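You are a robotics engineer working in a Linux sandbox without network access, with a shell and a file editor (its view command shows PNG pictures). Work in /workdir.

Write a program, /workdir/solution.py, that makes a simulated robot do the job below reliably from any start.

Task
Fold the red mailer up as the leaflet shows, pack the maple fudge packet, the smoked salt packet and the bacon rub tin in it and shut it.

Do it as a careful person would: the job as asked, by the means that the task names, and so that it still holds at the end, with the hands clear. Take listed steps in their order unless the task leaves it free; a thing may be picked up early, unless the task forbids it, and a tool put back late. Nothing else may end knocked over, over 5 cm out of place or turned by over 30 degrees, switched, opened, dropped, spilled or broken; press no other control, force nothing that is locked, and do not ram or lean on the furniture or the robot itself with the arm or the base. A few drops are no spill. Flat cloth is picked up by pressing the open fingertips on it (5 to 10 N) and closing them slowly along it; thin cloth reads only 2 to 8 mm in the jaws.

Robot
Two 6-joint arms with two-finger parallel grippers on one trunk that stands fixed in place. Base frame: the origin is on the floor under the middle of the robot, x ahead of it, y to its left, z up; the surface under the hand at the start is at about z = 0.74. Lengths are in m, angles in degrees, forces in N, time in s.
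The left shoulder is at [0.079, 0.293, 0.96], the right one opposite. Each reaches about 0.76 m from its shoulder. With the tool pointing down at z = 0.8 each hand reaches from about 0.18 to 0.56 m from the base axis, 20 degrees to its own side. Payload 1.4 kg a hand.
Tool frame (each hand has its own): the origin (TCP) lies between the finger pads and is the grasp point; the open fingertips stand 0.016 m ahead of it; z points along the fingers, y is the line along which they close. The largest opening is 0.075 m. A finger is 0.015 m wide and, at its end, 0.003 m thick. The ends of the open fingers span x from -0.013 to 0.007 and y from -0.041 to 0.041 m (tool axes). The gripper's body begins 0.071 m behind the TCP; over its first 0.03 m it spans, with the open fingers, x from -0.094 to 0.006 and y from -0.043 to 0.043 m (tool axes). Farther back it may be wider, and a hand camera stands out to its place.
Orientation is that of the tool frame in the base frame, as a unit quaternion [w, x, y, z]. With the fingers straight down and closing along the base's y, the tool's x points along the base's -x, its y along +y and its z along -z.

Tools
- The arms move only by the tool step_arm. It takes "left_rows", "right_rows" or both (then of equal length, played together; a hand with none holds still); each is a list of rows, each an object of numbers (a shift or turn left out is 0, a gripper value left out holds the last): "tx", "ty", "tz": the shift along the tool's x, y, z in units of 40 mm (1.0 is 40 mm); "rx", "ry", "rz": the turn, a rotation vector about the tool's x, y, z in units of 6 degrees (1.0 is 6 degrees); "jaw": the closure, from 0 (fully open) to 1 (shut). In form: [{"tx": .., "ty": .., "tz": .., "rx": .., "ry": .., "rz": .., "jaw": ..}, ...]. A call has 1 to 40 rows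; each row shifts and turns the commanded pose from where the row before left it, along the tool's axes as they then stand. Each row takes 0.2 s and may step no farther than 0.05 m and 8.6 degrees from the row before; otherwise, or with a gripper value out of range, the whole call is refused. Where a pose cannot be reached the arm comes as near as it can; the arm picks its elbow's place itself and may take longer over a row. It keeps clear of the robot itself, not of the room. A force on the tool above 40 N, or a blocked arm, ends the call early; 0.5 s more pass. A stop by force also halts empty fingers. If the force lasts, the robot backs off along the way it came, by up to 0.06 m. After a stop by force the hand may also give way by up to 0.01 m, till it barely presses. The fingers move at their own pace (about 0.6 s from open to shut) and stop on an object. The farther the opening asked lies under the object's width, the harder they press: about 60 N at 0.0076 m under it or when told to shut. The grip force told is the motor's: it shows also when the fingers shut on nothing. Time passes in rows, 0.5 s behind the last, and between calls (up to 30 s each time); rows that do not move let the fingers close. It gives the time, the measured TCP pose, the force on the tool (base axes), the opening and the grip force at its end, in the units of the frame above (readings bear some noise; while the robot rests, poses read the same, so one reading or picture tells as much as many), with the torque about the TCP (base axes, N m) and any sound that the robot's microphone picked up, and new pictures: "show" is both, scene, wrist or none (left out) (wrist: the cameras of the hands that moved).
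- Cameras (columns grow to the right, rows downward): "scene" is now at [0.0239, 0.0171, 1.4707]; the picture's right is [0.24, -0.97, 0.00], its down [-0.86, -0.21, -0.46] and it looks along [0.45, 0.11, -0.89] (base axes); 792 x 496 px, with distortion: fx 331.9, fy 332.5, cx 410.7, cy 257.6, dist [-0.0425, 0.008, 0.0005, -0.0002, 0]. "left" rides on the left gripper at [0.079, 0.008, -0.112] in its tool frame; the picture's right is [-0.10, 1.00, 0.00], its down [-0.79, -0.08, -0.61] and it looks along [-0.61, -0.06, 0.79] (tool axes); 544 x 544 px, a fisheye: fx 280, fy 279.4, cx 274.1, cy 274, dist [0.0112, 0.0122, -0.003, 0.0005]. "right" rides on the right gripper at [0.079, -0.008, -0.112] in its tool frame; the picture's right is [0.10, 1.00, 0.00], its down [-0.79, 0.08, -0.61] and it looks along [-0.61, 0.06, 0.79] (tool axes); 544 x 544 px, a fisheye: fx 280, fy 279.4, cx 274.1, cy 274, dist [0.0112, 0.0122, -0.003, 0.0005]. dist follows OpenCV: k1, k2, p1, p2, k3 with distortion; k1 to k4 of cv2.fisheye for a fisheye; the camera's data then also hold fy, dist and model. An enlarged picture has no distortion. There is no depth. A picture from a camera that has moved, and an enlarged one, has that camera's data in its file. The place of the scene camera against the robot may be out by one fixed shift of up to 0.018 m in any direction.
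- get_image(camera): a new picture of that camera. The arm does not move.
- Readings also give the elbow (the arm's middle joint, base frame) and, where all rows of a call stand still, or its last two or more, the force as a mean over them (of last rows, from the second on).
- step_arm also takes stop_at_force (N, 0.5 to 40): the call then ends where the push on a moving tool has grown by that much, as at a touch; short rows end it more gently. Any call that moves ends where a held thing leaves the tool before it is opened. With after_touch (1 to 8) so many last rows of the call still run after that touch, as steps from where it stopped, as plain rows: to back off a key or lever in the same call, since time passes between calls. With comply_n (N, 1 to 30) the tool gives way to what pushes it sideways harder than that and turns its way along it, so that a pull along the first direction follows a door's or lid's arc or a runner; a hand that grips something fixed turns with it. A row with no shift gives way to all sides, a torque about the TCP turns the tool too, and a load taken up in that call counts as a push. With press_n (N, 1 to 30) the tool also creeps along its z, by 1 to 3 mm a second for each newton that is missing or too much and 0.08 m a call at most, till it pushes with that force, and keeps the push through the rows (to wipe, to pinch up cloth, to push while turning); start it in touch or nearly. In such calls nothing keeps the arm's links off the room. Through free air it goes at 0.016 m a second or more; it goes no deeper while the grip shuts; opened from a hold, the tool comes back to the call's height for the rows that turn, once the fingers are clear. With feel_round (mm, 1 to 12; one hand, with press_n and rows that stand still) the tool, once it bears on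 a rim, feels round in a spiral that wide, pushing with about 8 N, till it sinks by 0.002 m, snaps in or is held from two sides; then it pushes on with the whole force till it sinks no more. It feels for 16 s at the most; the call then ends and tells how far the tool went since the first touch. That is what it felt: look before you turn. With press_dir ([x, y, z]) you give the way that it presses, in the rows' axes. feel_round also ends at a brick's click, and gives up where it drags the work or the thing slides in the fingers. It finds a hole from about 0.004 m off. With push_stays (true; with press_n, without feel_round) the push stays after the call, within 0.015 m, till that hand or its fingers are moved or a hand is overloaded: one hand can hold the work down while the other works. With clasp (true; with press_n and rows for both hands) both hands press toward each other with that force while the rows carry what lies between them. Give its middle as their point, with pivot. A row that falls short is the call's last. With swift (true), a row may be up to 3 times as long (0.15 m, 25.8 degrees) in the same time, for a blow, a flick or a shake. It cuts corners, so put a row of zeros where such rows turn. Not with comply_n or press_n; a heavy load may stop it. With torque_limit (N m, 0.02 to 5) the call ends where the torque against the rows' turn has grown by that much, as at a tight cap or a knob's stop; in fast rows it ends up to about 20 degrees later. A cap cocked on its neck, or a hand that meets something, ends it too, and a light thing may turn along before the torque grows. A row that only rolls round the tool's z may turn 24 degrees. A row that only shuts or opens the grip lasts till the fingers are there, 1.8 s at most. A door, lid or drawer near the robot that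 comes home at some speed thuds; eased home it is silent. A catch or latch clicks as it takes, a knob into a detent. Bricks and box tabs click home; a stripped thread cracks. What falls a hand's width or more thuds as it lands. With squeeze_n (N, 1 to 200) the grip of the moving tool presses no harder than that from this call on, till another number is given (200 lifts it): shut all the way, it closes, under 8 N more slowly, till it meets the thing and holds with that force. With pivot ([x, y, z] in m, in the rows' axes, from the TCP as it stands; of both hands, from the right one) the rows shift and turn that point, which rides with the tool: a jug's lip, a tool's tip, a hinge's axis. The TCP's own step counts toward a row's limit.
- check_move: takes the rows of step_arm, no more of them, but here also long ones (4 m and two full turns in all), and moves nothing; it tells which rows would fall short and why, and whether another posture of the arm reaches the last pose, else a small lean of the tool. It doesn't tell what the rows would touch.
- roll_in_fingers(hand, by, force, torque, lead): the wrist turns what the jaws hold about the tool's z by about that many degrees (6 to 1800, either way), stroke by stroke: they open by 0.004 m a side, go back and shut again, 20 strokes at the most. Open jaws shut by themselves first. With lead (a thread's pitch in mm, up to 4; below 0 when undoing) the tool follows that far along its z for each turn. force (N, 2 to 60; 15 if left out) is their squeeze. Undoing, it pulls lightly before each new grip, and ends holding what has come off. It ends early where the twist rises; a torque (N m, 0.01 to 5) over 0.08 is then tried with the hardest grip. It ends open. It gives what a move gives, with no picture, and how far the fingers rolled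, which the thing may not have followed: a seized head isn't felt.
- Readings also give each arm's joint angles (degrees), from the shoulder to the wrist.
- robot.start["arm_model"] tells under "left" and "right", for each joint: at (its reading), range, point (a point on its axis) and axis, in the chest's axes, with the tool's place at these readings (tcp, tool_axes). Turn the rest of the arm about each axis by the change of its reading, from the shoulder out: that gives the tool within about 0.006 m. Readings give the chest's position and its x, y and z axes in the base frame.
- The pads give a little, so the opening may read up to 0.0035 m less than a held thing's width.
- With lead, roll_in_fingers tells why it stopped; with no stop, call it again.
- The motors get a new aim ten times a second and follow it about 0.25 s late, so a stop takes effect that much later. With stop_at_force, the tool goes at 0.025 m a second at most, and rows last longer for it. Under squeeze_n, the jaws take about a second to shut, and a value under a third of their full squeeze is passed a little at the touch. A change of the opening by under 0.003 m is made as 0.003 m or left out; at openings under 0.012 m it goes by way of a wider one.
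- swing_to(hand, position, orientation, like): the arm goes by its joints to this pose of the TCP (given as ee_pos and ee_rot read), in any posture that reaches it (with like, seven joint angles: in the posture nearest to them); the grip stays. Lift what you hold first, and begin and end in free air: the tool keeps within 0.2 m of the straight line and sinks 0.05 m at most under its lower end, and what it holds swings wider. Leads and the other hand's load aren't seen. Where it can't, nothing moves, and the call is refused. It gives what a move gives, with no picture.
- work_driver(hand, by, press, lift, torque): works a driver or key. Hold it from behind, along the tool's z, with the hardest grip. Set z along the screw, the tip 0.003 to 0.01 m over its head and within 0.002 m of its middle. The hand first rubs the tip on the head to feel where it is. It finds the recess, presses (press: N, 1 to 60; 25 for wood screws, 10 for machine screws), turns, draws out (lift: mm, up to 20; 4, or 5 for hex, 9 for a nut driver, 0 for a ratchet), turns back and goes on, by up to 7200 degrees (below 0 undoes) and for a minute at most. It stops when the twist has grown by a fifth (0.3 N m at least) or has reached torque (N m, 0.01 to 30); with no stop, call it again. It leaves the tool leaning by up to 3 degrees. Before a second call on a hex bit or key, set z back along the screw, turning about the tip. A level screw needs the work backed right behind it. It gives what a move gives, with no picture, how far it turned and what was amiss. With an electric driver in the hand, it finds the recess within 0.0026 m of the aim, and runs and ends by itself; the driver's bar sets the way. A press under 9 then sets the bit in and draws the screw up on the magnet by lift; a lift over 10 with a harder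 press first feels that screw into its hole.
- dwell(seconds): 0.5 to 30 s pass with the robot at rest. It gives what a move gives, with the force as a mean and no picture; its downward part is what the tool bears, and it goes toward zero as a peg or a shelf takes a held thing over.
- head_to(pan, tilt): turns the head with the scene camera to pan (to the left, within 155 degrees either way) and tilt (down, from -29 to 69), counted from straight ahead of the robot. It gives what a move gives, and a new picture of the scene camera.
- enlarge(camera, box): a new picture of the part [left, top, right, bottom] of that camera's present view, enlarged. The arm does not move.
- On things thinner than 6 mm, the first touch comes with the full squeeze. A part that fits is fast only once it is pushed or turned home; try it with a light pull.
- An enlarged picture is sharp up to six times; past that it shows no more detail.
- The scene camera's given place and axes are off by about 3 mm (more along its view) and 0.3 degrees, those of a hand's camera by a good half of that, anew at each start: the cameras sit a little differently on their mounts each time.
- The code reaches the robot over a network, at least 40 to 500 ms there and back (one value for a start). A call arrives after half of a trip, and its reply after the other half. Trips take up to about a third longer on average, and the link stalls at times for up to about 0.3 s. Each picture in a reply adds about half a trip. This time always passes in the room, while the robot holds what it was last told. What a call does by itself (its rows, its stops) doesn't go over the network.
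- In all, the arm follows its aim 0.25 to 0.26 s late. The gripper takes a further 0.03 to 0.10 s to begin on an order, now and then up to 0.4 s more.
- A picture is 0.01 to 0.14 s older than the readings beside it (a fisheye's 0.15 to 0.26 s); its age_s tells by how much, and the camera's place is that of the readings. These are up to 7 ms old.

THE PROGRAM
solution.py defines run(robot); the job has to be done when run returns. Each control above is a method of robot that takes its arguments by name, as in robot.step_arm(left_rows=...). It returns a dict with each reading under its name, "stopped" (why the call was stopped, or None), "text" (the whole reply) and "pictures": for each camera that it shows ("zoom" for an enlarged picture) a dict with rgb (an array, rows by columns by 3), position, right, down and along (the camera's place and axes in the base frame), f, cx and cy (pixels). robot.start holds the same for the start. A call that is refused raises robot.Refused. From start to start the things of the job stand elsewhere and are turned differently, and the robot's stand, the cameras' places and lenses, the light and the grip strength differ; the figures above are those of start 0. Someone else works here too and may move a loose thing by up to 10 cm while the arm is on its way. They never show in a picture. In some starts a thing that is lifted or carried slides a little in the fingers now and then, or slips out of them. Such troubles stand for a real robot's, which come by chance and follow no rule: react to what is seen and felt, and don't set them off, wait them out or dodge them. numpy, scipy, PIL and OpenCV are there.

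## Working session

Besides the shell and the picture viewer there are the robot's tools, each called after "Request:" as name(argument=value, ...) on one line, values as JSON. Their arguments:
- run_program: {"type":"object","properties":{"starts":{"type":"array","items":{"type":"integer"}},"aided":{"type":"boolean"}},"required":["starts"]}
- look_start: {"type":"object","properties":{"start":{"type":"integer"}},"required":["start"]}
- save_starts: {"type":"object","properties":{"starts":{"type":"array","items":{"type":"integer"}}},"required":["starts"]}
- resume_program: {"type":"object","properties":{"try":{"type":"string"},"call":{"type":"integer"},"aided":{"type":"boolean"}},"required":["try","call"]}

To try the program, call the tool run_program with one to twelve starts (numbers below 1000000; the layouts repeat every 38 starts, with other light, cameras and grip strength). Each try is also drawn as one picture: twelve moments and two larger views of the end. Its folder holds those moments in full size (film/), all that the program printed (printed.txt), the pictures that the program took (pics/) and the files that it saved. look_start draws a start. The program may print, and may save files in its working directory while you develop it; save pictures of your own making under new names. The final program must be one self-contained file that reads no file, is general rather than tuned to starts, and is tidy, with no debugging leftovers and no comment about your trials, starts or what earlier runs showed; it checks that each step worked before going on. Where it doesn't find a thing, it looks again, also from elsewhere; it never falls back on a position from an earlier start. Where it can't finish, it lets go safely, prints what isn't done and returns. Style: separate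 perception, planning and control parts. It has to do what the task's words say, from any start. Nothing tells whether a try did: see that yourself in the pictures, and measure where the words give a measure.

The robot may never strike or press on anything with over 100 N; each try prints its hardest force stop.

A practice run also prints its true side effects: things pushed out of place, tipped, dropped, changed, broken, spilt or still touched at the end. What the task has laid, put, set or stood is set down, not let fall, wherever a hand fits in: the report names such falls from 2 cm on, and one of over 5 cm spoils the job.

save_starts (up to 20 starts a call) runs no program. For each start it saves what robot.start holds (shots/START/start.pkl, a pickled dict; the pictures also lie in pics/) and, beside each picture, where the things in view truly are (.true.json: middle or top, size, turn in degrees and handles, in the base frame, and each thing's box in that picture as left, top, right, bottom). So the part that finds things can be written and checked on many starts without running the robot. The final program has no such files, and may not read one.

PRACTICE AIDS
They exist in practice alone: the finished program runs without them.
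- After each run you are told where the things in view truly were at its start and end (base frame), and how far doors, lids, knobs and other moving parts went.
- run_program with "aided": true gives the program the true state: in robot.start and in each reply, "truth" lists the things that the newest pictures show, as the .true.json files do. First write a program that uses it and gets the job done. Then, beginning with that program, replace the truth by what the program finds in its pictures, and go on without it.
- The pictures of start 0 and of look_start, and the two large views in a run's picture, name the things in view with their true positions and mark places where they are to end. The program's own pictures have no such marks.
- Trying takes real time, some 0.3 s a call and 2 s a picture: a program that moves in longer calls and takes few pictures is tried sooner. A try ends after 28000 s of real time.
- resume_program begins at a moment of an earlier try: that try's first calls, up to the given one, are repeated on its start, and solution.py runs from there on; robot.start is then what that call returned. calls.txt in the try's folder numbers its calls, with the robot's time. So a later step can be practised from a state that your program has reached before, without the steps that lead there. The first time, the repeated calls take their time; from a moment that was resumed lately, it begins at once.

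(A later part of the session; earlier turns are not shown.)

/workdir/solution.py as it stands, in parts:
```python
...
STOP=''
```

```bash
cd /workdir/dev; cat > bl.sh <<'E'
for d in "$@"; do echo "## $d"; sed '/=== front/q' ../runs/$d/log.txt | grep "bite\|bitten\|rolled\|STOP\|While\|Error" | sed 's/^\[[0-9]* [0-9]*s\] *//; s/bitten/B/; s/rolled [^:]*:/R/; s/ [lr]err.*//; s/lag \[[^]]*\]//; s/STOPPED.*/STOP/; s/ at\[.*//; s/bite grip/G/; s/bite /| /; s/  */ /g' | tr '\n' ' ' | sed 's/  */ /g'; echo; done
E
chmod +x bl.sh; ./bl.sh $(for s in 600 638 676 583 621 659 596 634 672 598 636 674; do echo 069_start$s; done)
```

```text
## 069_start600
 STOP While trying to clear the table: something went out of the fingers G 1 -32 ease 18 R[10. 0. -3.] | 0.9 B 4.6 0.9 R | 2.2 B 3.8 0.8 R | 2.1 B 2.6 0.9 R | 2.2 B 2.2 0.7 R | 1.8 B 3.7 0.9 R G 1 -32 ease 18 R[10. 0. -3.] | 0.1 B 1.3 0.8 R | 1.8 B 5.8 0.7 R | 1.8 B 4.8 0.7 R | 1.8 B 4.7 0.9 R | 1.7 B 4.3 0.8 R 
## 069_start638
G 1 -32 ease 17 R[10. 0. -3.] | 1.4 B 5.3 0.8 R | 3.7 B 4.7 0.6 R fw=4 | 6.6 B 4.5 0.8 R fw=8 | 11.1 B 7.3 0.5 R fw=34 | 23.1 fw=22 B 2.0 0.6 R fw=51 
## 069_start676
 STOP While trying to clear the table: something went out of the fingers G 1 -32 ease 17 R[10. 0. -3.] | -0.5 B 4.7 0.9 R | 1.6 B 3.4 1.1 R | 1.7 B 3.4 0.9 R | 1.7 B 3.4 1.0 R | 1.7 B 5.0 1.1 R G 1 -32 ease 18 R[10. 0. -3.] | -0.3 B 2.8 0.9 R | 1.8 B 4.7 0.9 R | 1.6 B 3.8 1.0 R | 1.7 B 5.4 1.0 R | 1.7 B 5.0 1.1 R 
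## 069_start583
G -1 -70 ease 19 R[-10. 0. -3.] | -0.0 B 4.7 0.9 R | 2.2 B 7.3 0.9 R | 2.2 B 6.0 0.8 R | 1.6 B -7.0 -0.6 R | 2.4 B 7.2 0.8 R G -1 -70 ease 20 R[-10. 0. -3.] | -0.0 B 3.7 0.5 R | 2.8 B 5.3 0.9 R | 2.0 B 6.3 0.9 R | 2.0 B 5.8 0.9 R | 2.1 B 6.5 0.9 R 
## 069_start621
G -1 -70 ease 20 R[-10. 0. -3.] | -0.1 B 3.0 0.9 R | 2.0 B 5.1 1.1 R | 2.2 B 5.4 1.0 R | 2.6 B 4.9 1.0 R | 1.6 B 4.8 1.0 R G -1 -70 ease 20 R[-10. 0. -3.] | 0.2 B 2.1 0.8 R | 2.3 B 5.2 0.5 R | 5.6 fw=3 B 5.1 0.8 R fw=32 | 9.3 fw=9 B 4.2 0.2 R fw=37 | 11.8 fw=12 B 0.5 -0.3 R fw=41 
## 069_start659
G -1 -70 ease 20 R[-10. 0. -3.] | 1.5 B 0.3 1.3 R | 2.1 B 1.7 1.1 R | 3.8 B 0.7 1.1 R fw=28 | 10.5 fw=9 B -0.6 1.2 R fw=37 | 22.3 fw=22 B -1.3 1.2 R fw=50 
## 069_start596
G 1 -70 ease 10 R[10. 0. 0.] | -1.1 B -0.7 0.4 R fw=29 | 9.4 fw=10 B -0.1 0.3 R fw=38 | 14.3 fw=12 G 1 -32 ease 14 R[10. 0. 0.] | 10.3 B -2.1 0.2 R fw=42 STOP | 18.2 fw=19 B 8.2 0.2 R fw=45 STOP | 37.6 fw=41 B -7.8 1.0 R fw=72 | 48.7 fw=51 
## 069_start634
G 1 -32 ease 10 R[10. 0. 0.] | -1.0 B -0.9 0.5 R fw=30 | 9.6 fw=10 B 4.4 0.3 R fw=39 | 22.8 fw=24 STOP | 23.0 B -0.9 0.8 R fw=70 | 49.0 fw=52 
## 069_start672
G 1 -32 ease 13 R[10. 0. 0.] | -1.2 B 2.4 0.5 R fw=7 | 7.9 B 3.3 0.4 R fw=36 | 24.0 fw=25 STOP | 22.9 STOP | 23.6 B 1.9 0.9 R fw=61 
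## 069_start598
G -1 32 ease 12 R[-10. 0. 0.] | 1.1 STOP | 0.4 B 0.6 0.5 R fw=28 | 8.6 fw=10 B 0.0 0.1 R fw=38 | 13.1 fw=14 B -2.4 -0.6 R fw=43 | 28.0 fw=30 B -7.8 0.4 R fw=67 
## 069_start636
G -1 70 ease 12 R[-10. 0. -3.] | -0.4 STOP | -0.4 B 4.2 -0.5 R fw=5 | 3.7 B 3.8 -0.2 R | 5.6 B 3.3 -0.7 R fw=36 | 10.8 fw=12 B 3.7 -0.6 R fw=39 G -1 32 ease 13 R[-10. 0. -3.] | 21.5 B 0.5 -1.3 R fw=54 | 50.8 
## 069_start674
G -1 32 ease 12 R[-10. 0. 0.] | 1.8 B 2.4 -0.4 R fw=29 | 12.3 fw=12 STOP | 12.6 B 3.8 -0.5 R fw=42 | 26.7 fw=27 B -5.5 0.1 R fw=66 | 43.3 fw=46 
```

```bash
cd /workdir/dev; wc -l src/*; cat src/60_job.py
```

```text
   154 src/00_head.py
   170 src/10_model.py
   262 src/20_control.py
   366 src/30_vision.py
   270 src/35_sight.py
   246 src/40_paths.py
   189 src/45_room.py
   182 src/50_hands.py
   652 src/60_job.py
  2491 total
# ==========================================================================================
# The job
# ==========================================================================================

class Job:
    """The steps of the job. Each is checked in a picture, and tried again till it has worked."""

    MAIN_GRIP = FrontGrip(RIGHT, 32, 32, RIGHT, 24)
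    HOLDING_GRIPS = {side: FrontGrip(side, side * 50, 32, side) for side in (LEFT, RIGHT)}

    def __init__(self, robot):
        self.robot, self.body = robot, Body(robot)
        self.sight = Sight(robot, self.body.arms)
        self.hands, self.tracker = Hands(self.body, self.sight), self.sight.tracker
        self.packed = set()

    def steps(self):
        """The steps in the leaflet's order, each as its name, its method and that method's arguments."""
        return [("find the mailer", self.survey),
                ("raise the front wall", self.fold_front_wall),
                ("raise the back wall", self.fold_back_wall),
                ("turn the left ears in", self.fold_ears, LEFT),
                ("turn the right ears in", self.fold_ears, RIGHT),
                ("roll the right side over", self.fold_side, RIGHT),
                ("roll the left side over", self.fold_side, LEFT),
                ("pack the packets and the tin", self.pack),
                ("turn the lid's wings in", self.fold_wings),
                ("bend the tuck flap", self.fold_tuck),
                ("shut the lid", self.shut)]

    def take(self, step, *arguments):
        """Take a step. If it is upset between its own tries, begin it once more."""
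        try:
            step(*arguments)
        except Setback:
            self.hands.back_off()
            step(*arguments)

    def angle(self, crease):
        return self.tracker.angles[crease]

    def measured(self, crease, *others):
        self.sight.measure(crease, *others)
        return self.angle(crease)

    def achieve(self, aim, done, act, tries=4):
        """Act till `done` tells that the aim is reached."""
        for attempt in range(tries + 1):
            try:
                if done():
                    return
                if attempt < tries:
                    self.say(aim)  #dev
                    act()
            except Setback as setback:
                print(f"While trying to {aim}: {setback}")
                self.hands.back_off()
        raise Failure(f"could not {aim}")

    # ---------------------------------------------------------------- looking round

    def survey(self):
        for side in (LEFT, RIGHT):
            self.body.travel(SIDE_NAME[side], [Hands.resting_way(side)])
        for pan in (0, 25, -25):
            self.robot.head_to(pan=pan, tilt=62)
            if self.sight.find_mailer(anywhere=True):
                return self.sight.map_table()
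        raise Failure("the mailer was not found")

    def find_items(self, items):
        """Look for the items from the head, and for any that is missing from the hands."""
        hands, sight = self.hands, self.sight
        hands.stand_by(*(side for side in (LEFT, RIGHT) if side != hands.holder))
        picture = sight.picture("scene")
        missing = [item for item in items if not sight.find_item(item, picture)]
        for (x, y), side in itertools.product(((330, 380), (440, 200)), (LEFT, RIGHT)):
            if missing:
                hands.let_go()
                hands.travel(side, Way(Pose((x, -side * y, 220), turn(Z, -90) @ stance(side, 0, 15, -90)), width=OPEN), WORLD)
                picture = sight.picture(SIDE_NAME[side])
                missing = [item for item in missing if not sight.find_item(item, picture)]
                hands.stand_by(side)
        if missing:
            raise Setback(f"the {missing[0].name} was not found")

    # ---------------------------------------------------------------- moving things about

    def move_aside(self, item, zone):
        """Put an item down outside the zone, where it is easy to take."""
        hands, here = self.hands, self.sight.items[item]
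        hands.let_go()
        plan = parking(hands.room(item), self.sight, item, zone)
        if plan is None:
            shift = parking_spots(self.sight, item, zone, LEFT if here.p[1] > 0 else RIGHT)[0] - here.p
            return hands.drag(item, shift * 90 / max(norm(shift), 90))
        grasp, place = plan
        self.say(f"park {item.name} {here.p} {here.yaw:.0f} -> {place.p} {place.yaw:.0f}")  #dev
        hands.pick_up(item, grasp)
        hands.set_down(item, grasp, place, 40, 24)

    def clear(self, zone):
        """Take the items out of a zone."""
        distances, loose = BENCH.distances(BENCH.mask(zone)), [item for item in ITEMS if item not in self.packed]

        def in_the_way():
            places = self.sight.items
            return [item for item in loose if distances[BENCH.cells(places[item](item.outline))].min() < 14]

        def is_clear():
            self.find_items(loose)
            return not in_the_way()

        self.achieve("clear the table", is_clear, lambda: self.move_aside(in_the_way()[0], zone), 9)

    def flat_place(self):
        return working_place(self.sight.table, -112, FLAT_ZONE)

    def box_place(self):
        return working_place(self.sight.table, -90, BOX_ZONE)

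    def make_room(self, goal):
        """Clear the items off the mailer's way to a place."""
        zone = swept(self.tracker, route(self.sight.table, self.tracker.place, goal)) + list(map(self.box_place(), BOX_ZONE))
        self.clear(zone + list(map(self.flat_place(), FLAT_ZONE)) if self.angle("back wall") < 60 else zone)

    def shift_mailer(self, goal, last_grip):
        """Slide the mailer by its front wall to a place. It ends held with the last grip."""
        hands = self.hands
        for _ in range(6):
            self.make_room(goal)
            grip, places = farthest_carry(self.body.arms, route(self.sight.table, self.tracker.place, goal), last_grip)
            hands.pinch(grip)
            if norm(self.tracker.place.p - places[0].p) < 30:
                ways = [slack(grip.pinch(90), 6 * Z).seen_from(place) for place in places]
                self.tracker.expect_place(places[len(places) // 2], 40, 15)
                hands.move(grip.side, ways + [grip.pinch(90).seen_from(places[-1])], WORLD, step=16, swing=4, rest=2)
                hands.check_pinch(grip.side, "front wall")
                self.tracker.expect_place(places[-1], 6, 3)
                self.say(f"carried {grip.side} {grip.x} {len(places)} to {places[-1].p} {places[-1].yaw:.0f}")  #dev
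                if grip is last_grip and norm(places[-1].twist_to(goal)) < 1e-3:
                    return self.sight.measure()
            hands.let_go()
            self.sight.measure("front wall")
        raise Setback("the mailer could not be brought to its place")

    # ---------------------------------------------------------------- front and back wall

    def bite(self, grip):
        """Close the fingers across the low front wall and roll it up."""
        hands, side, first, roll = self.hands, grip.side, max(self.angle("front wall"), 0), 28
        span, (down, forward) = 66 * cos(first), (21, 7) if first < 9 else (19, 5)
        climb = grip.climb(first, roll, 14) if first > 5 else []
        land, hold, less = ((-2, -1, 0), (-5, -4, 1), (-7, -7, 2))[variant() % 3]  #dev
        try:
            hands.move(side, [slack(grip.bite(0), 6 * Z), grip.bite(0), grip.bite(0, OPEN, down - less, 0, land),
                              grip.bite(0, OPEN, down - less, forward / 2, land)], step=8, rest=2)
            hands.move(side, [grip.bite(0, span + 2, down - less, forward, hold, span - 8)], rest=4, squeeze_n=18)
            self.say(f"   bitten {hands.arm(side).width - span:.1f} lag {hands.lag(side)} {np.degrees(self.tracker.place.R.T @ hands.arm(side).goal.twist_to(hands.arm(side).pose)[3:])[0]:.1f}")  #dev
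            hands.move(side, [grip.bite(angle, span, down, forward * (1 - angle / 40), min(5.5, 2 * angle))
                              for angle in (1, 2, 3.5, 6, 9, 13, 18, 23, roll)])
            self.note(f"rolled {hands.arm(side).width - span:.1f} {np.degrees(self.tracker.place.R.T @ hands.arm(side).goal.twist_to(hands.arm(side).pose)[3:])}")  #dev
            if climb:
                hands.move(side, climb, rest=2, squeeze_n=200)
            self.body.wait(3)
            release = [slack(way, width=min(way.width + 30, OPEN)) for way in climb[::-2]]
            release += [grip.bite(angle, width=OPEN) for angle in (24, 12)]
        except Blocked:
            release = [Way(self.tracker.place.inverse() @ hands.arm(side).goal, width=OPEN)]
        hands.move(side, release + [grip.bite(2, width=OPEN)], step=20, rest=0, squeeze_n=200)
        self.tracker.expect_angle("front wall", float(np.interp(first, [0, 10, 21], [10, 25, 62])), 9)
        self.tracker.expect_place(self.tracker.place @ Pose((12 if climb else 4) * Y), 14, 3)

    def raise_front_wall(self):
        """Work the flat front wall up with one hand, in bites that each take a deeper hold of it."""
        hands, arms, goal = self.hands, self.body.arms, self.flat_place()
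        self.make_room(goal)
        grip, ease = biting_grip(arms, self.tracker.place, front_grips())
        self.say(f"bite grip {grip.side} {grip.x} ease {ease:.0f} R{np.round(grip.R[:, 0] * 10)}")  #dev
        shift = goal(BLANK_MIDDLE.p) - self.tracker.place(BLANK_MIDDLE.p)
        if ease < 9 and norm(shift) > 25:
            return hands.drag(None, 55 * unit(shift))
        side, origin = grip.side, self.tracker.place.p
        hands.come_to(side, slack(grip.bite(0), 90 * Z, OPEN))
        for _ in range(5):
            hands.move(side, [slack(grip.bite(0), (25 + self.angle("front wall") / 2) * Z, OPEN)], rest=2)
            seen = self.sight.look(SIDE_NAME[side], "front wall")
            self.say(f"bite {self.angle('front wall'):.1f} {changes(self)}")  #dev
            if (not seen or self.angle("front wall") > 45 or norm(self.tracker.place.p - origin) > 45
                    or biting_grip(arms, self.tracker.place, [grip])[1] < min(4, ease - 3)):
                break
            self.bite(grip)
        hands.withdraw(side, 50 * Z)
        hands.stand_by(side)

    def crease_front_wall(self):
        """Bend the front wall well past upright, so that it stays up."""
        grip = self.MAIN_GRIP
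        self.hands.move(RIGHT, [grip.pinch(angle, 6) for angle in steps(90, 146, 8)], rest=2)
        self.note("overbent")  #dev
        self.body.wait(8)
        self.hands.move(RIGHT, [grip.pinch(angle, 3) for angle in (130, 115, 100, 90)], swing=7, rest=2)
        self.sight.measure()

    def start_back_wall(self):
        """Tip the bottom up by the front wall, while the other hand holds the back wall down."""
        hands, grip = self.hands, self.MAIN_GRIP
        self.shift_mailer(self.flat_place(), grip)
        self.crease_front_wall()
        hands.press(LEFT, (-66, 74), stance(LEFT, 30, 0, 0), 19)

        def tipped(angle, lift):
            way = grip.pinch(90 - angle / 6, -lift)
            return way.seen_from(Pose.hinged(PANELS["back wall"].hinge, -X, angle))

        hands.move(RIGHT, [tipped(angle, 3) for angle in steps(0, 34, 6)], rest=2)
        self.note("tipped")  #dev
        self.body.wait(6)
        hands.move(RIGHT, [tipped(angle, 0) for angle in (24, 12)], rest=0)
        hands.withdraw(LEFT, 50 * Z, 60 * Z - 50 * X)
        self.tracker.expect_angle("back wall", 9, 5)
        self.tracker.tipped = True
        hands.let_go()
        hands.stand_by(LEFT)

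    def lift_back_wall(self):
        """Wedge a finger under the lid's wing and lift it, while the other hand holds the bottom."""
        hands, name, last = self.hands, "right lid wing", 80
        hands.press(LEFT, (-45, -4), stance(LEFT, 15, 15, 0), 18)
        self.sight.measure()
        wing = np.clip(self.angle(name), 0, 20)

        def way(angle):
            R = stance(RIGHT, *between({13: (54, 0, -90), 30: (58, -5, -90), 60: (58, -20, -90)}, angle))
            return push(name, {"back wall": angle, name: 20 + 0.7 * wing}, (112 - 0.9 * wing, 186), R, crease="back wall")

        floor = standing_on(vec(118 - 0.5 * wing, 188, 1), way(0).pose.R)
        hands.come_to(RIGHT, Way(floor.shifted(50 * X + 50 * Z), width=0))
        hands.move(RIGHT, [Way(floor.shifted(45 * X + 10 * Z)), Way(floor.shifted(35 * X + 2 * Z)), Way(floor, -2 * X)]
                   + [way(angle) for angle in steps(13, last, 7)], step=9, rest=2)
        self.note("lifted")  #dev
        self.body.wait(6)
        hands.move(RIGHT, [slack(way(angle)) for angle in steps(last, 42, 15)], step=16, rest=0)
        hands.withdraw(RIGHT, 50 * X, 80 * Z + 20 * X)
        hands.withdraw(LEFT, 80 * Z, 40 * Z - 80 * X)
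        self.tracker.expect_angle("back wall", 42, 8)
        self.tracker.expect_angle(name, wing + 10, 6)
        hands.stand_by(RIGHT, LEFT)

    def crease_back_wall(self):
        """Push the lid over till the back wall is well past upright, while the other hand holds a side."""
        hands, last = self.hands, 156
        hands.press(LEFT, (-200, 10), stance(LEFT, 20, 15, -70), 22)

        def way(angle):
            x, y, *lean = between({70: (64, 250, 55, 0), 86: (45, 245, 45, -10), 100: (25, 206, 35, -15),
                                   118: (25, 172, 25, -15), 130: (25, 135, 20, -12), 140: (25, 108, 20, -10)}, angle)
            name = "tuck flap" if y > 229 else "lid" if y > 119 else "back wall"
            return push(name, {"back wall": angle}, (x, y), stance(RIGHT, *lean, -90), crease="back wall")

        first = self.angle("back wall")
        begin = slack(way(first), -14 * unit(way(first).force), 0)
        hands.travel(RIGHT, slack(begin, 50 * X + 10 * Z))
        hands.move(RIGHT, [begin] + [way(angle) for angle in steps(first, last, 4)], step=12, rest=2)
        self.note("pushed")  #dev
        self.body.wait(8)
        hands.move(RIGHT, [slack(way(angle)) for angle in steps(last, 78, 12)], step=18, rest=0)
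        hands.withdraw(RIGHT, 50 * Z + 30 * X)
        hands.withdraw(LEFT, 90 * Z)
        for name, angle in (("back wall", 86), ("front wall", 75), ("lid", 5), ("left back ear", -12), ("right back ear", -12)):
            self.tracker.expect_angle(name, angle, 7)
        hands.stand_by(RIGHT, LEFT)

    def fold_front_wall(self):
        self.achieve("raise the front wall", lambda: self.measured("front wall") > 42, self.raise_front_wall, 10)

    def fold_back_wall(self):
        def act():
            angle = self.angle("back wall")
            step = self.start_back_wall if angle < 5 else self.lift_back_wall if angle < 30 else self.crease_back_wall
            step()
< truncated lines 293-373 >
...     self.body.wait(3)
        hands.move(side, [bending_way(side, "lid", angles(0.8), -0.4), lid_pinch(side, "lid", angles(0.55)),
                          lid_pinch(side, "lid", angles(0.55), 50)], rest=1)
        hands.move(side, [lid_pinch(side, "lid", angles(0.55), back=110)], step=20, rest=0)
        for name, angle in (("back wall", 88), ("lid", -7), (part(side, "lid wing"), 3)):
            self.tracker.expect_angle(name, angle, 4)
        hands.stand_by(side)

    def lid_clears(self, side):
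        """Whether the back wall is upright, and the lid's wing out of the way of this side's walls."""
        wing = part(side, "lid wing")
        self.sight.measure("back wall", "lid", wing)
        corners = fold(self.tracker.angles)[wing](PANELS[wing].outline)
        return self.angle("back wall") > 81 and corners[np.abs(corners[:, 0]) > 120, 1].min() > 56

    def side_angles(self, side):
        """The angle of a side's outer wall, and how far its inner wall is rolled against that."""
        return self.angle(part(side, "outer wall")), self.angle(part(side, "wall top")) + self.angle(part(side, "inner wall"))

    def expect_side(self, side, outer, roll, spread):
        for name, angle in (("outer wall", outer), ("wall top", roll / 2), ("inner wall", roll / 2)):
            self.tracker.expect_angle(part(side, name), angle, spread)

    def raise_outer_wall(self, side):
        """Tip the mailer so that a finger gets under the side's far end, and lift that upright."""
        hands, grip = self.hands, self.HOLDING_GRIPS[-side]
        floor = Way(standing_on(vec(side * 216, -8, 1.5), outer_wall_way(side, 0).pose.R), width=0)
        hands.come_to(side, slack(floor, side * 45 * X + 45 * Z))
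        hands.move(-side, [grip.pinch(86).seen_from(Pose.hinged(-side * 230 * X, -side * Y, 5))], rest=2)
        hands.move(side, [slack(floor, side * 42 * X + 10 * Z), slack(floor, side * 28 * X), floor], step=9)
        hands.move(-side, [grip.pinch(86), grip.pinch(86, 15)], step=8)
        self.note("wedged")  #dev
        hands.move(side, [outer_wall_way(side, angle) for angle in steps(14, 90, 8)], rest=2)
        self.note("outer up")  #dev

    def roll_side(self, side):
        """Raise a side, from flat or from where it has sprung back to, and roll it over the ears."""
        hands, (outer, roll) = self.hands, self.side_angles(side)
        self.hold_for(side)
        if roll < 40:
            self.raise_outer_wall(side)
            ways = [roll_way(side, 90, angle) for angle in steps(0, 100, 10)]
        elif roll < 95:
            first = roll_way(side, outer, roll)
            hands.come_to(side, slack(first, 70 * Z + side * 20 * X))
            ways = [slack(first, -12 * unit(first.force))]
            ways += [roll_way(side, *between({0: (outer, roll, 0), 1: (90, 100, 0.7)}, share)) for share in steps(0, 1, 0.2)]
        else:
            first = righting_way(side, min(outer, 70), 0)
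            hands.come_to(side, slack(first, -70 * first.pose.R[:, 2]))
            ways = [righting_way(side, *between({0: (min(outer, 70), 0), 1: (90, 1)}, share)) for share in steps(0, 1, 0.2)]
            ways += [righting_way(side, 90, 1, 147)]
        self.expect_side(side, 50, 100, 20)
        hands.move(side, ways, step=9)
        self.note("half rolled")  #dev
        hands.check_lag(side, 26)
        hands.move(side, [roll_way(side, 90, angle) for angle in (115, 130, 145, 160, 175)], step=7, rest=2)
        self.note("rolled")  #dev

    def squeeze_wall(self, side, heard):
        """Squeeze a rolled wall flat and bear down on it, twisting so that the pads slip and the tabs sink in."""
        hands = self.hands
        hands.move(side, [squeezing_way(side, 0)], rest=5, squeeze_n=10)
        hands.let_go()
        self.note(f"held {hands.arm(side).width:.1f}")  #dev
        hands.move(side, [squeezing_way(side, 0)], rest=6, squeeze_n=32)
        self.note(f"pinched {hands.arm(side).width:.1f}")  #dev
        if not 6.5 < hands.arm(side).width < 12:
            raise Setback("the wall is not rolled round the ears")
        height = 18
        for _ in range(5):
            hands.move(side, [squeezing_way(side, 0, height, 24, twist) for twist in (-8, 10)], rest=1, squeeze_n=9)
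            height -= hands.lag(side)[2]
            self.note(f"stroked {hands.arm(side).width:.1f} z{height:.0f} {hands.arm(side).sensed_force}")  #dev
            if self.body.clicks >= heard or height < 2:
                break
        hands.move(side, [squeezing_way(side, 0, max(height, 0) + 5)], rest=1)
        hands.move(side, [squeezing_way(side, 44, max(height, 0) + 5)], rest=1, squeeze_n=200)
        hands.withdraw(side, 85 * Z - 35 * Y)
        self.expect_side(side, 90, 180, 6)
        for wall in ("front", "back"):
            self.tracker.expect_angle(part(side, f"{wall} ear"), 90, 2)

    def seat_tabs(self, side, heard):
        """Press on the top of a rolled wall till the count of clicks is reached."""
        hands = self.hands
        hands.let_go()
        hands.come_to(side, slack(seating_way(side, 0, 0), 45 * Z))
        for y in (0, -24, 24):
            touch = seating_way(side, y, 0)
            hands.move(side, [slack(touch, 10 * Z), touch, seating_way(side, y, 22)], step=10, rest=3)
            self.note(f"pressed {y} {self.body.clicks - heard}")  #dev
            hands.move(side, [touch, slack(touch, 12 * Z)], rest=0)
            if self.body.clicks >= heard:
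                break
        hands.withdraw(side, 40 * Z)

    def fold_side(self, side):
        """Fold a side till both its tabs have clicked, or till it stays down under repeated pressing."""
        hands, heard, pressings = self.hands, self.body.clicks + 2, 0
        self.achieve("straighten the lid", lambda: self.lid_clears(side), lambda: self.straighten_lid(side), 3)

        def is_rolled():
            hands.stand_by(side)
            self.sight.measure(part(side, "outer wall"), part(side, "inner wall"))
            outer, roll = self.side_angles(side)
            return outer > 80 and roll > 160

        def act():
            nonlocal pressings
            if is_rolled():
                hands.let_go()
                hands.come_to(side, slack(squeezing_way(side, 44), 85 * Z - 35 * Y))
                hands.move(side, [squeezing_way(side, 44)], rest=2)
            else:
                pressings = 0
                self.roll_side(side)
            self.squeeze_wall(side, heard)
            if self.body.clicks >= heard or is_rolled():
                self.seat_tabs(side, heard)
                pressings += 1
            hands.stand_by(side)

        def is_seated():
            return self.body.clicks >= heard or pressings >= 3 and is_rolled()

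        self.achieve(f"fold the {SIDE_NAME[side]} side", is_seated, act, 7)
        self.expect_side(side, 90, 180, 2)

    # ---------------------------------------------------------------- packing

    def lies_in_mailer(self, item):
        """Whether an item lies inside, clear of where the lid's wings and the tuck flap come down."""
        x, y, _ = self.tracker.place.inverse()(self.sight.items[item](item.outline)).T
        return np.abs(x).max() < 90 and y.min() > -53 and y.max() < 66

    def put_in(self, item):
        hands, box = self.hands, self.tracker.place
        here, room, spot = self.sight.items[item], hands.room(item), SLOTS[item]
        eases = {grasp: min(room.grasp_ease(grasp, here), hands.arm(grasp.side).ease(
            [grasp.way().seen_from(box @ packing_place(item, grasp, spot))])) for grasp in packing_grasps(item)}
        grasp = max(eases, key=eases.get)
        if eases[grasp] < 3:
            return self.move_aside(item, [box(rectangle(-170, 170, -130, 130))])
        hands.pick_up(item, grasp)
        place = packing_place(item, grasp, spot)
        hands.travel(grasp.side, slack(grasp.way().seen_from(place), 84 * Z), held=item)
        self.sight.look(SIDE_NAME[grasp.side])
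        hands.set_down(item, grasp, self.tracker.place @ place, 84, 8)
        hands.stand_by(grasp.side)

    def pack(self):
        def is_in(item):
            self.sight.measure()
            if not (item in self.sight.items and self.lies_in_mailer(item)
                    and self.sight.check_item(item, self.sight.mailer_picture())):
                self.find_items([item])
            self.item_note(item)  #dev
            return self.lies_in_mailer(item)

        for item in SLOTS:
            self.achieve(f"pack the {item.name}", lambda: is_in(item), lambda: self.put_in(item), 7)
            self.packed.add(item)

    # ---------------------------------------------------------------- the lid

    def swing_wing(self, side):
        hands, name, last = self.hands, part(side, "lid wing"), 160
        self.hold_for(side, 15)

        def way(angle):
            return wing_way(side, self.tracker.angles, angle)

        def clear_of_wing(angle):
            return slack(way(angle), -14 * unit(way(angle).force), 0)

        first = self.angle(name)
        hands.come_to(side, slack(clear_of_wing(first), side * 45 * X))
        middle = max(first + 10, 70)
        hands.move(side, [clear_of_wing(first)] + [way(angle) for angle in steps(first, middle, 10)], step=10, rest=2)
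        self.note(f"{name} half")  #dev
        hands.check_lag(side, 30)
        hands.move(side, [way(angle) for angle in steps(middle, last, 10)], step=10, rest=2)
        self.note(f"{name} pushed from {first:.0f}")  #dev
        self.body.wait(4)
        rest = 0.6 * last
        hands.move(side, [slack(way(angle)) for angle in steps(last, rest - 15, 20)], step=16, rest=0)
        hands.withdraw(side, side * 45 * X + 20 * Z)
        self.tracker.expect_angle(name, rest, 8)
        self.tracker.expect_angle("lid", self.angle("lid"), 4)
        hands.stand_by(side)

    def bend_tuck(self, side):
        hands, name, last = self.hands, "tuck flap", 84
        self.hold_down(-side)
        first = self.angle("lid"), self.angle(name)
        stages = {0: first, 1: (min(first[0], -6), last), 2: (min(first[0], -3), 0.55 * last)}

        def angles(at):
            return {**self.tracker.angles, **dict(zip(("lid", name), between(stages, at)))}

        hands.come_to(side, lid_pinch(side, name, angles(0), 50, 70))
        hands.move(side, [lid_pinch(side, name, angles(0), 50, back) for back in (35, 0)], rest=2)
        hands.move(side, [lid_pinch(side, name, angles(0), 0)], rest=3)
        hands.check_pinch(side, name)
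        self.note("tuck pinched")  #dev
        hands.move(side, [bending_way(side, name, angles(at), min(1, 3 * at)) for at in steps(0, 1, 0.1)], rest=2)
        self.note("tuck bent")  #dev
        self.body.wait(5)
        hands.move(side, [bending_way(side, name, angles(at), 2 - at) for at in steps(1, 2, 0.34)]
                   + [lid_pinch(side, name, angles(2), 30)], rest=1)
        hands.move(side, [lid_pinch(side, name, angles(2), back=60)], step=16, rest=0)
        self.tracker.expect_angle("lid", stages[2][0], 6)
        self.tracker.expect_angle(name, stages[2][1], 8)
        hands.stand_by(side)

    def grip_corner(self, side):
        """Bend the tuck flap in and close the hand on its corner with the lid. Tell the opening that holds it."""
        hands, at_rest = self.hands, self.tracker.angles
        lid, tuck = at_rest["lid"], at_rest["tuck flap"]
        stages = [stage for stage in ((20, 75, 38), (32, 96, 38)) if stage[0] > lid and stage[1] > tuck]
        stages = [(lid, tuck, 44)] + stages + [(39, 115, 38)]
        ways = [tucking_way(side, at_rest, *between(dict(enumerate(stages)), at)) for at in steps(0, len(stages) - 1, 0.125)]
        behind = vec(0, cos(lid + tuck), sin(lid + tuck))
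        hands.come_to(side, slack(ways[0], 15 * behind + 12 * Z + side * 110 * X))
        hands.move(side, [slack(ways[0], 12 * behind), ways[0]], step=10, rest=0)
        hands.move(side, ways, step=8, rest=2)
        self.note("tucked")  #dev
        for width in (33, 27, 21):
            hands.move(side, [corner_way(side, at_rest, 39, width)], step=4, rest=4, squeeze_n=200)
            self.tracker.expect_angle("lid", 45, 8)
            self.tracker.expect_angle("tuck flap", 112, 15)
            self.note(f"corner {hands.arm(side).width:.1f}")  #dev
            seen = self.sight.look(SIDE_NAME[-side], "lid", "tuck flap")
            self.say(f"   seen {seen} {self.angle('back wall'):.0f} {self.angle('lid'):.0f} {self.angle('tuck flap'):.0f}")  #dev
            if self.angle("tuck flap") > 106:
                return width
        raise Setback("the tuck flap does not bend far enough")

    def shut_lid(self, side):
        hands = self.hands
        self.hold_down(-side)
        width, angles = self.grip_corner(side), {**self.tracker.angles, "back wall": 90}
        hands.move(side, [corner_way(side, angles, lid, width) for lid in steps(39, 69, 4)], step=8, rest=2)
        self.note("carried")  #dev
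        hands.check_lag(side, 22)
        hands.move(side, [lid_way(side, angles, 73, 1.2)], step=5, rest=2)
        self.note("released")  #dev
        hands.check_lag(side, 25)
        hands.move(side, [lid_way(side, angles, lid, 1.5) for lid in steps(73, 90, 5)] + [lid_way(side, angles, 90, 2.5)],
                   step=8, rest=2)
        self.note("down")  #dev
        self.body.wait(8)
        for name in ("lid", "tuck flap"):
            self.tracker.expect_angle(name, 90, 3)
        hands.withdraw(side, 60 * Z)
        hands.stand_by(side)

    def fold_wings(self):
        for side in (LEFT, RIGHT):
            name = part(side, "lid wing")
            self.achieve(f"turn the {name} in", lambda: self.measured(name) > 88, lambda: self.swing_wing(side))

    def fold_tuck(self):
        def is_bent():
            self.sight.measure("lid", "tuck flap")
            return self.angle("tuck flap") > 28

        self.achieve("bend the tuck flap", is_bent, lambda: self.bend_tuck(RIGHT))

    def is_shut(self):
        """Once the lid has come forward, it is measured from the side."""
        hands = self.hands
        if self.angle("lid") < 20:
            return False
        hands.let_go()
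        hands.travel(LEFT, slack(wall_top_way(LEFT), 60 * Z + LEFT * 50 * X))
        for guess in ((self.angle("lid"), self.angle("tuck flap")), (22, 75), (55, 45)):
            for name, angle in zip(("lid", "tuck flap"), guess):
                self.tracker.expect_angle(name, angle, 5)
            if self.sight.look("left", "lid", "tuck flap"):
                break
        else:
            raise Setback("the lid is not to be seen")
        self.say(f"side view {self.angle('back wall'):.0f} {self.angle('lid'):.0f} {self.angle('tuck flap'):.0f} {changes(self)}")  #dev
        return self.angle("back wall") + self.angle("lid") > 174 and self.angle("tuck flap") > 80

    def shut(self):
        self.achieve("shut the lid", self.is_shut, lambda: self.shut_lid(RIGHT), 4)
        self.hands.stand_by(LEFT, RIGHT)
```

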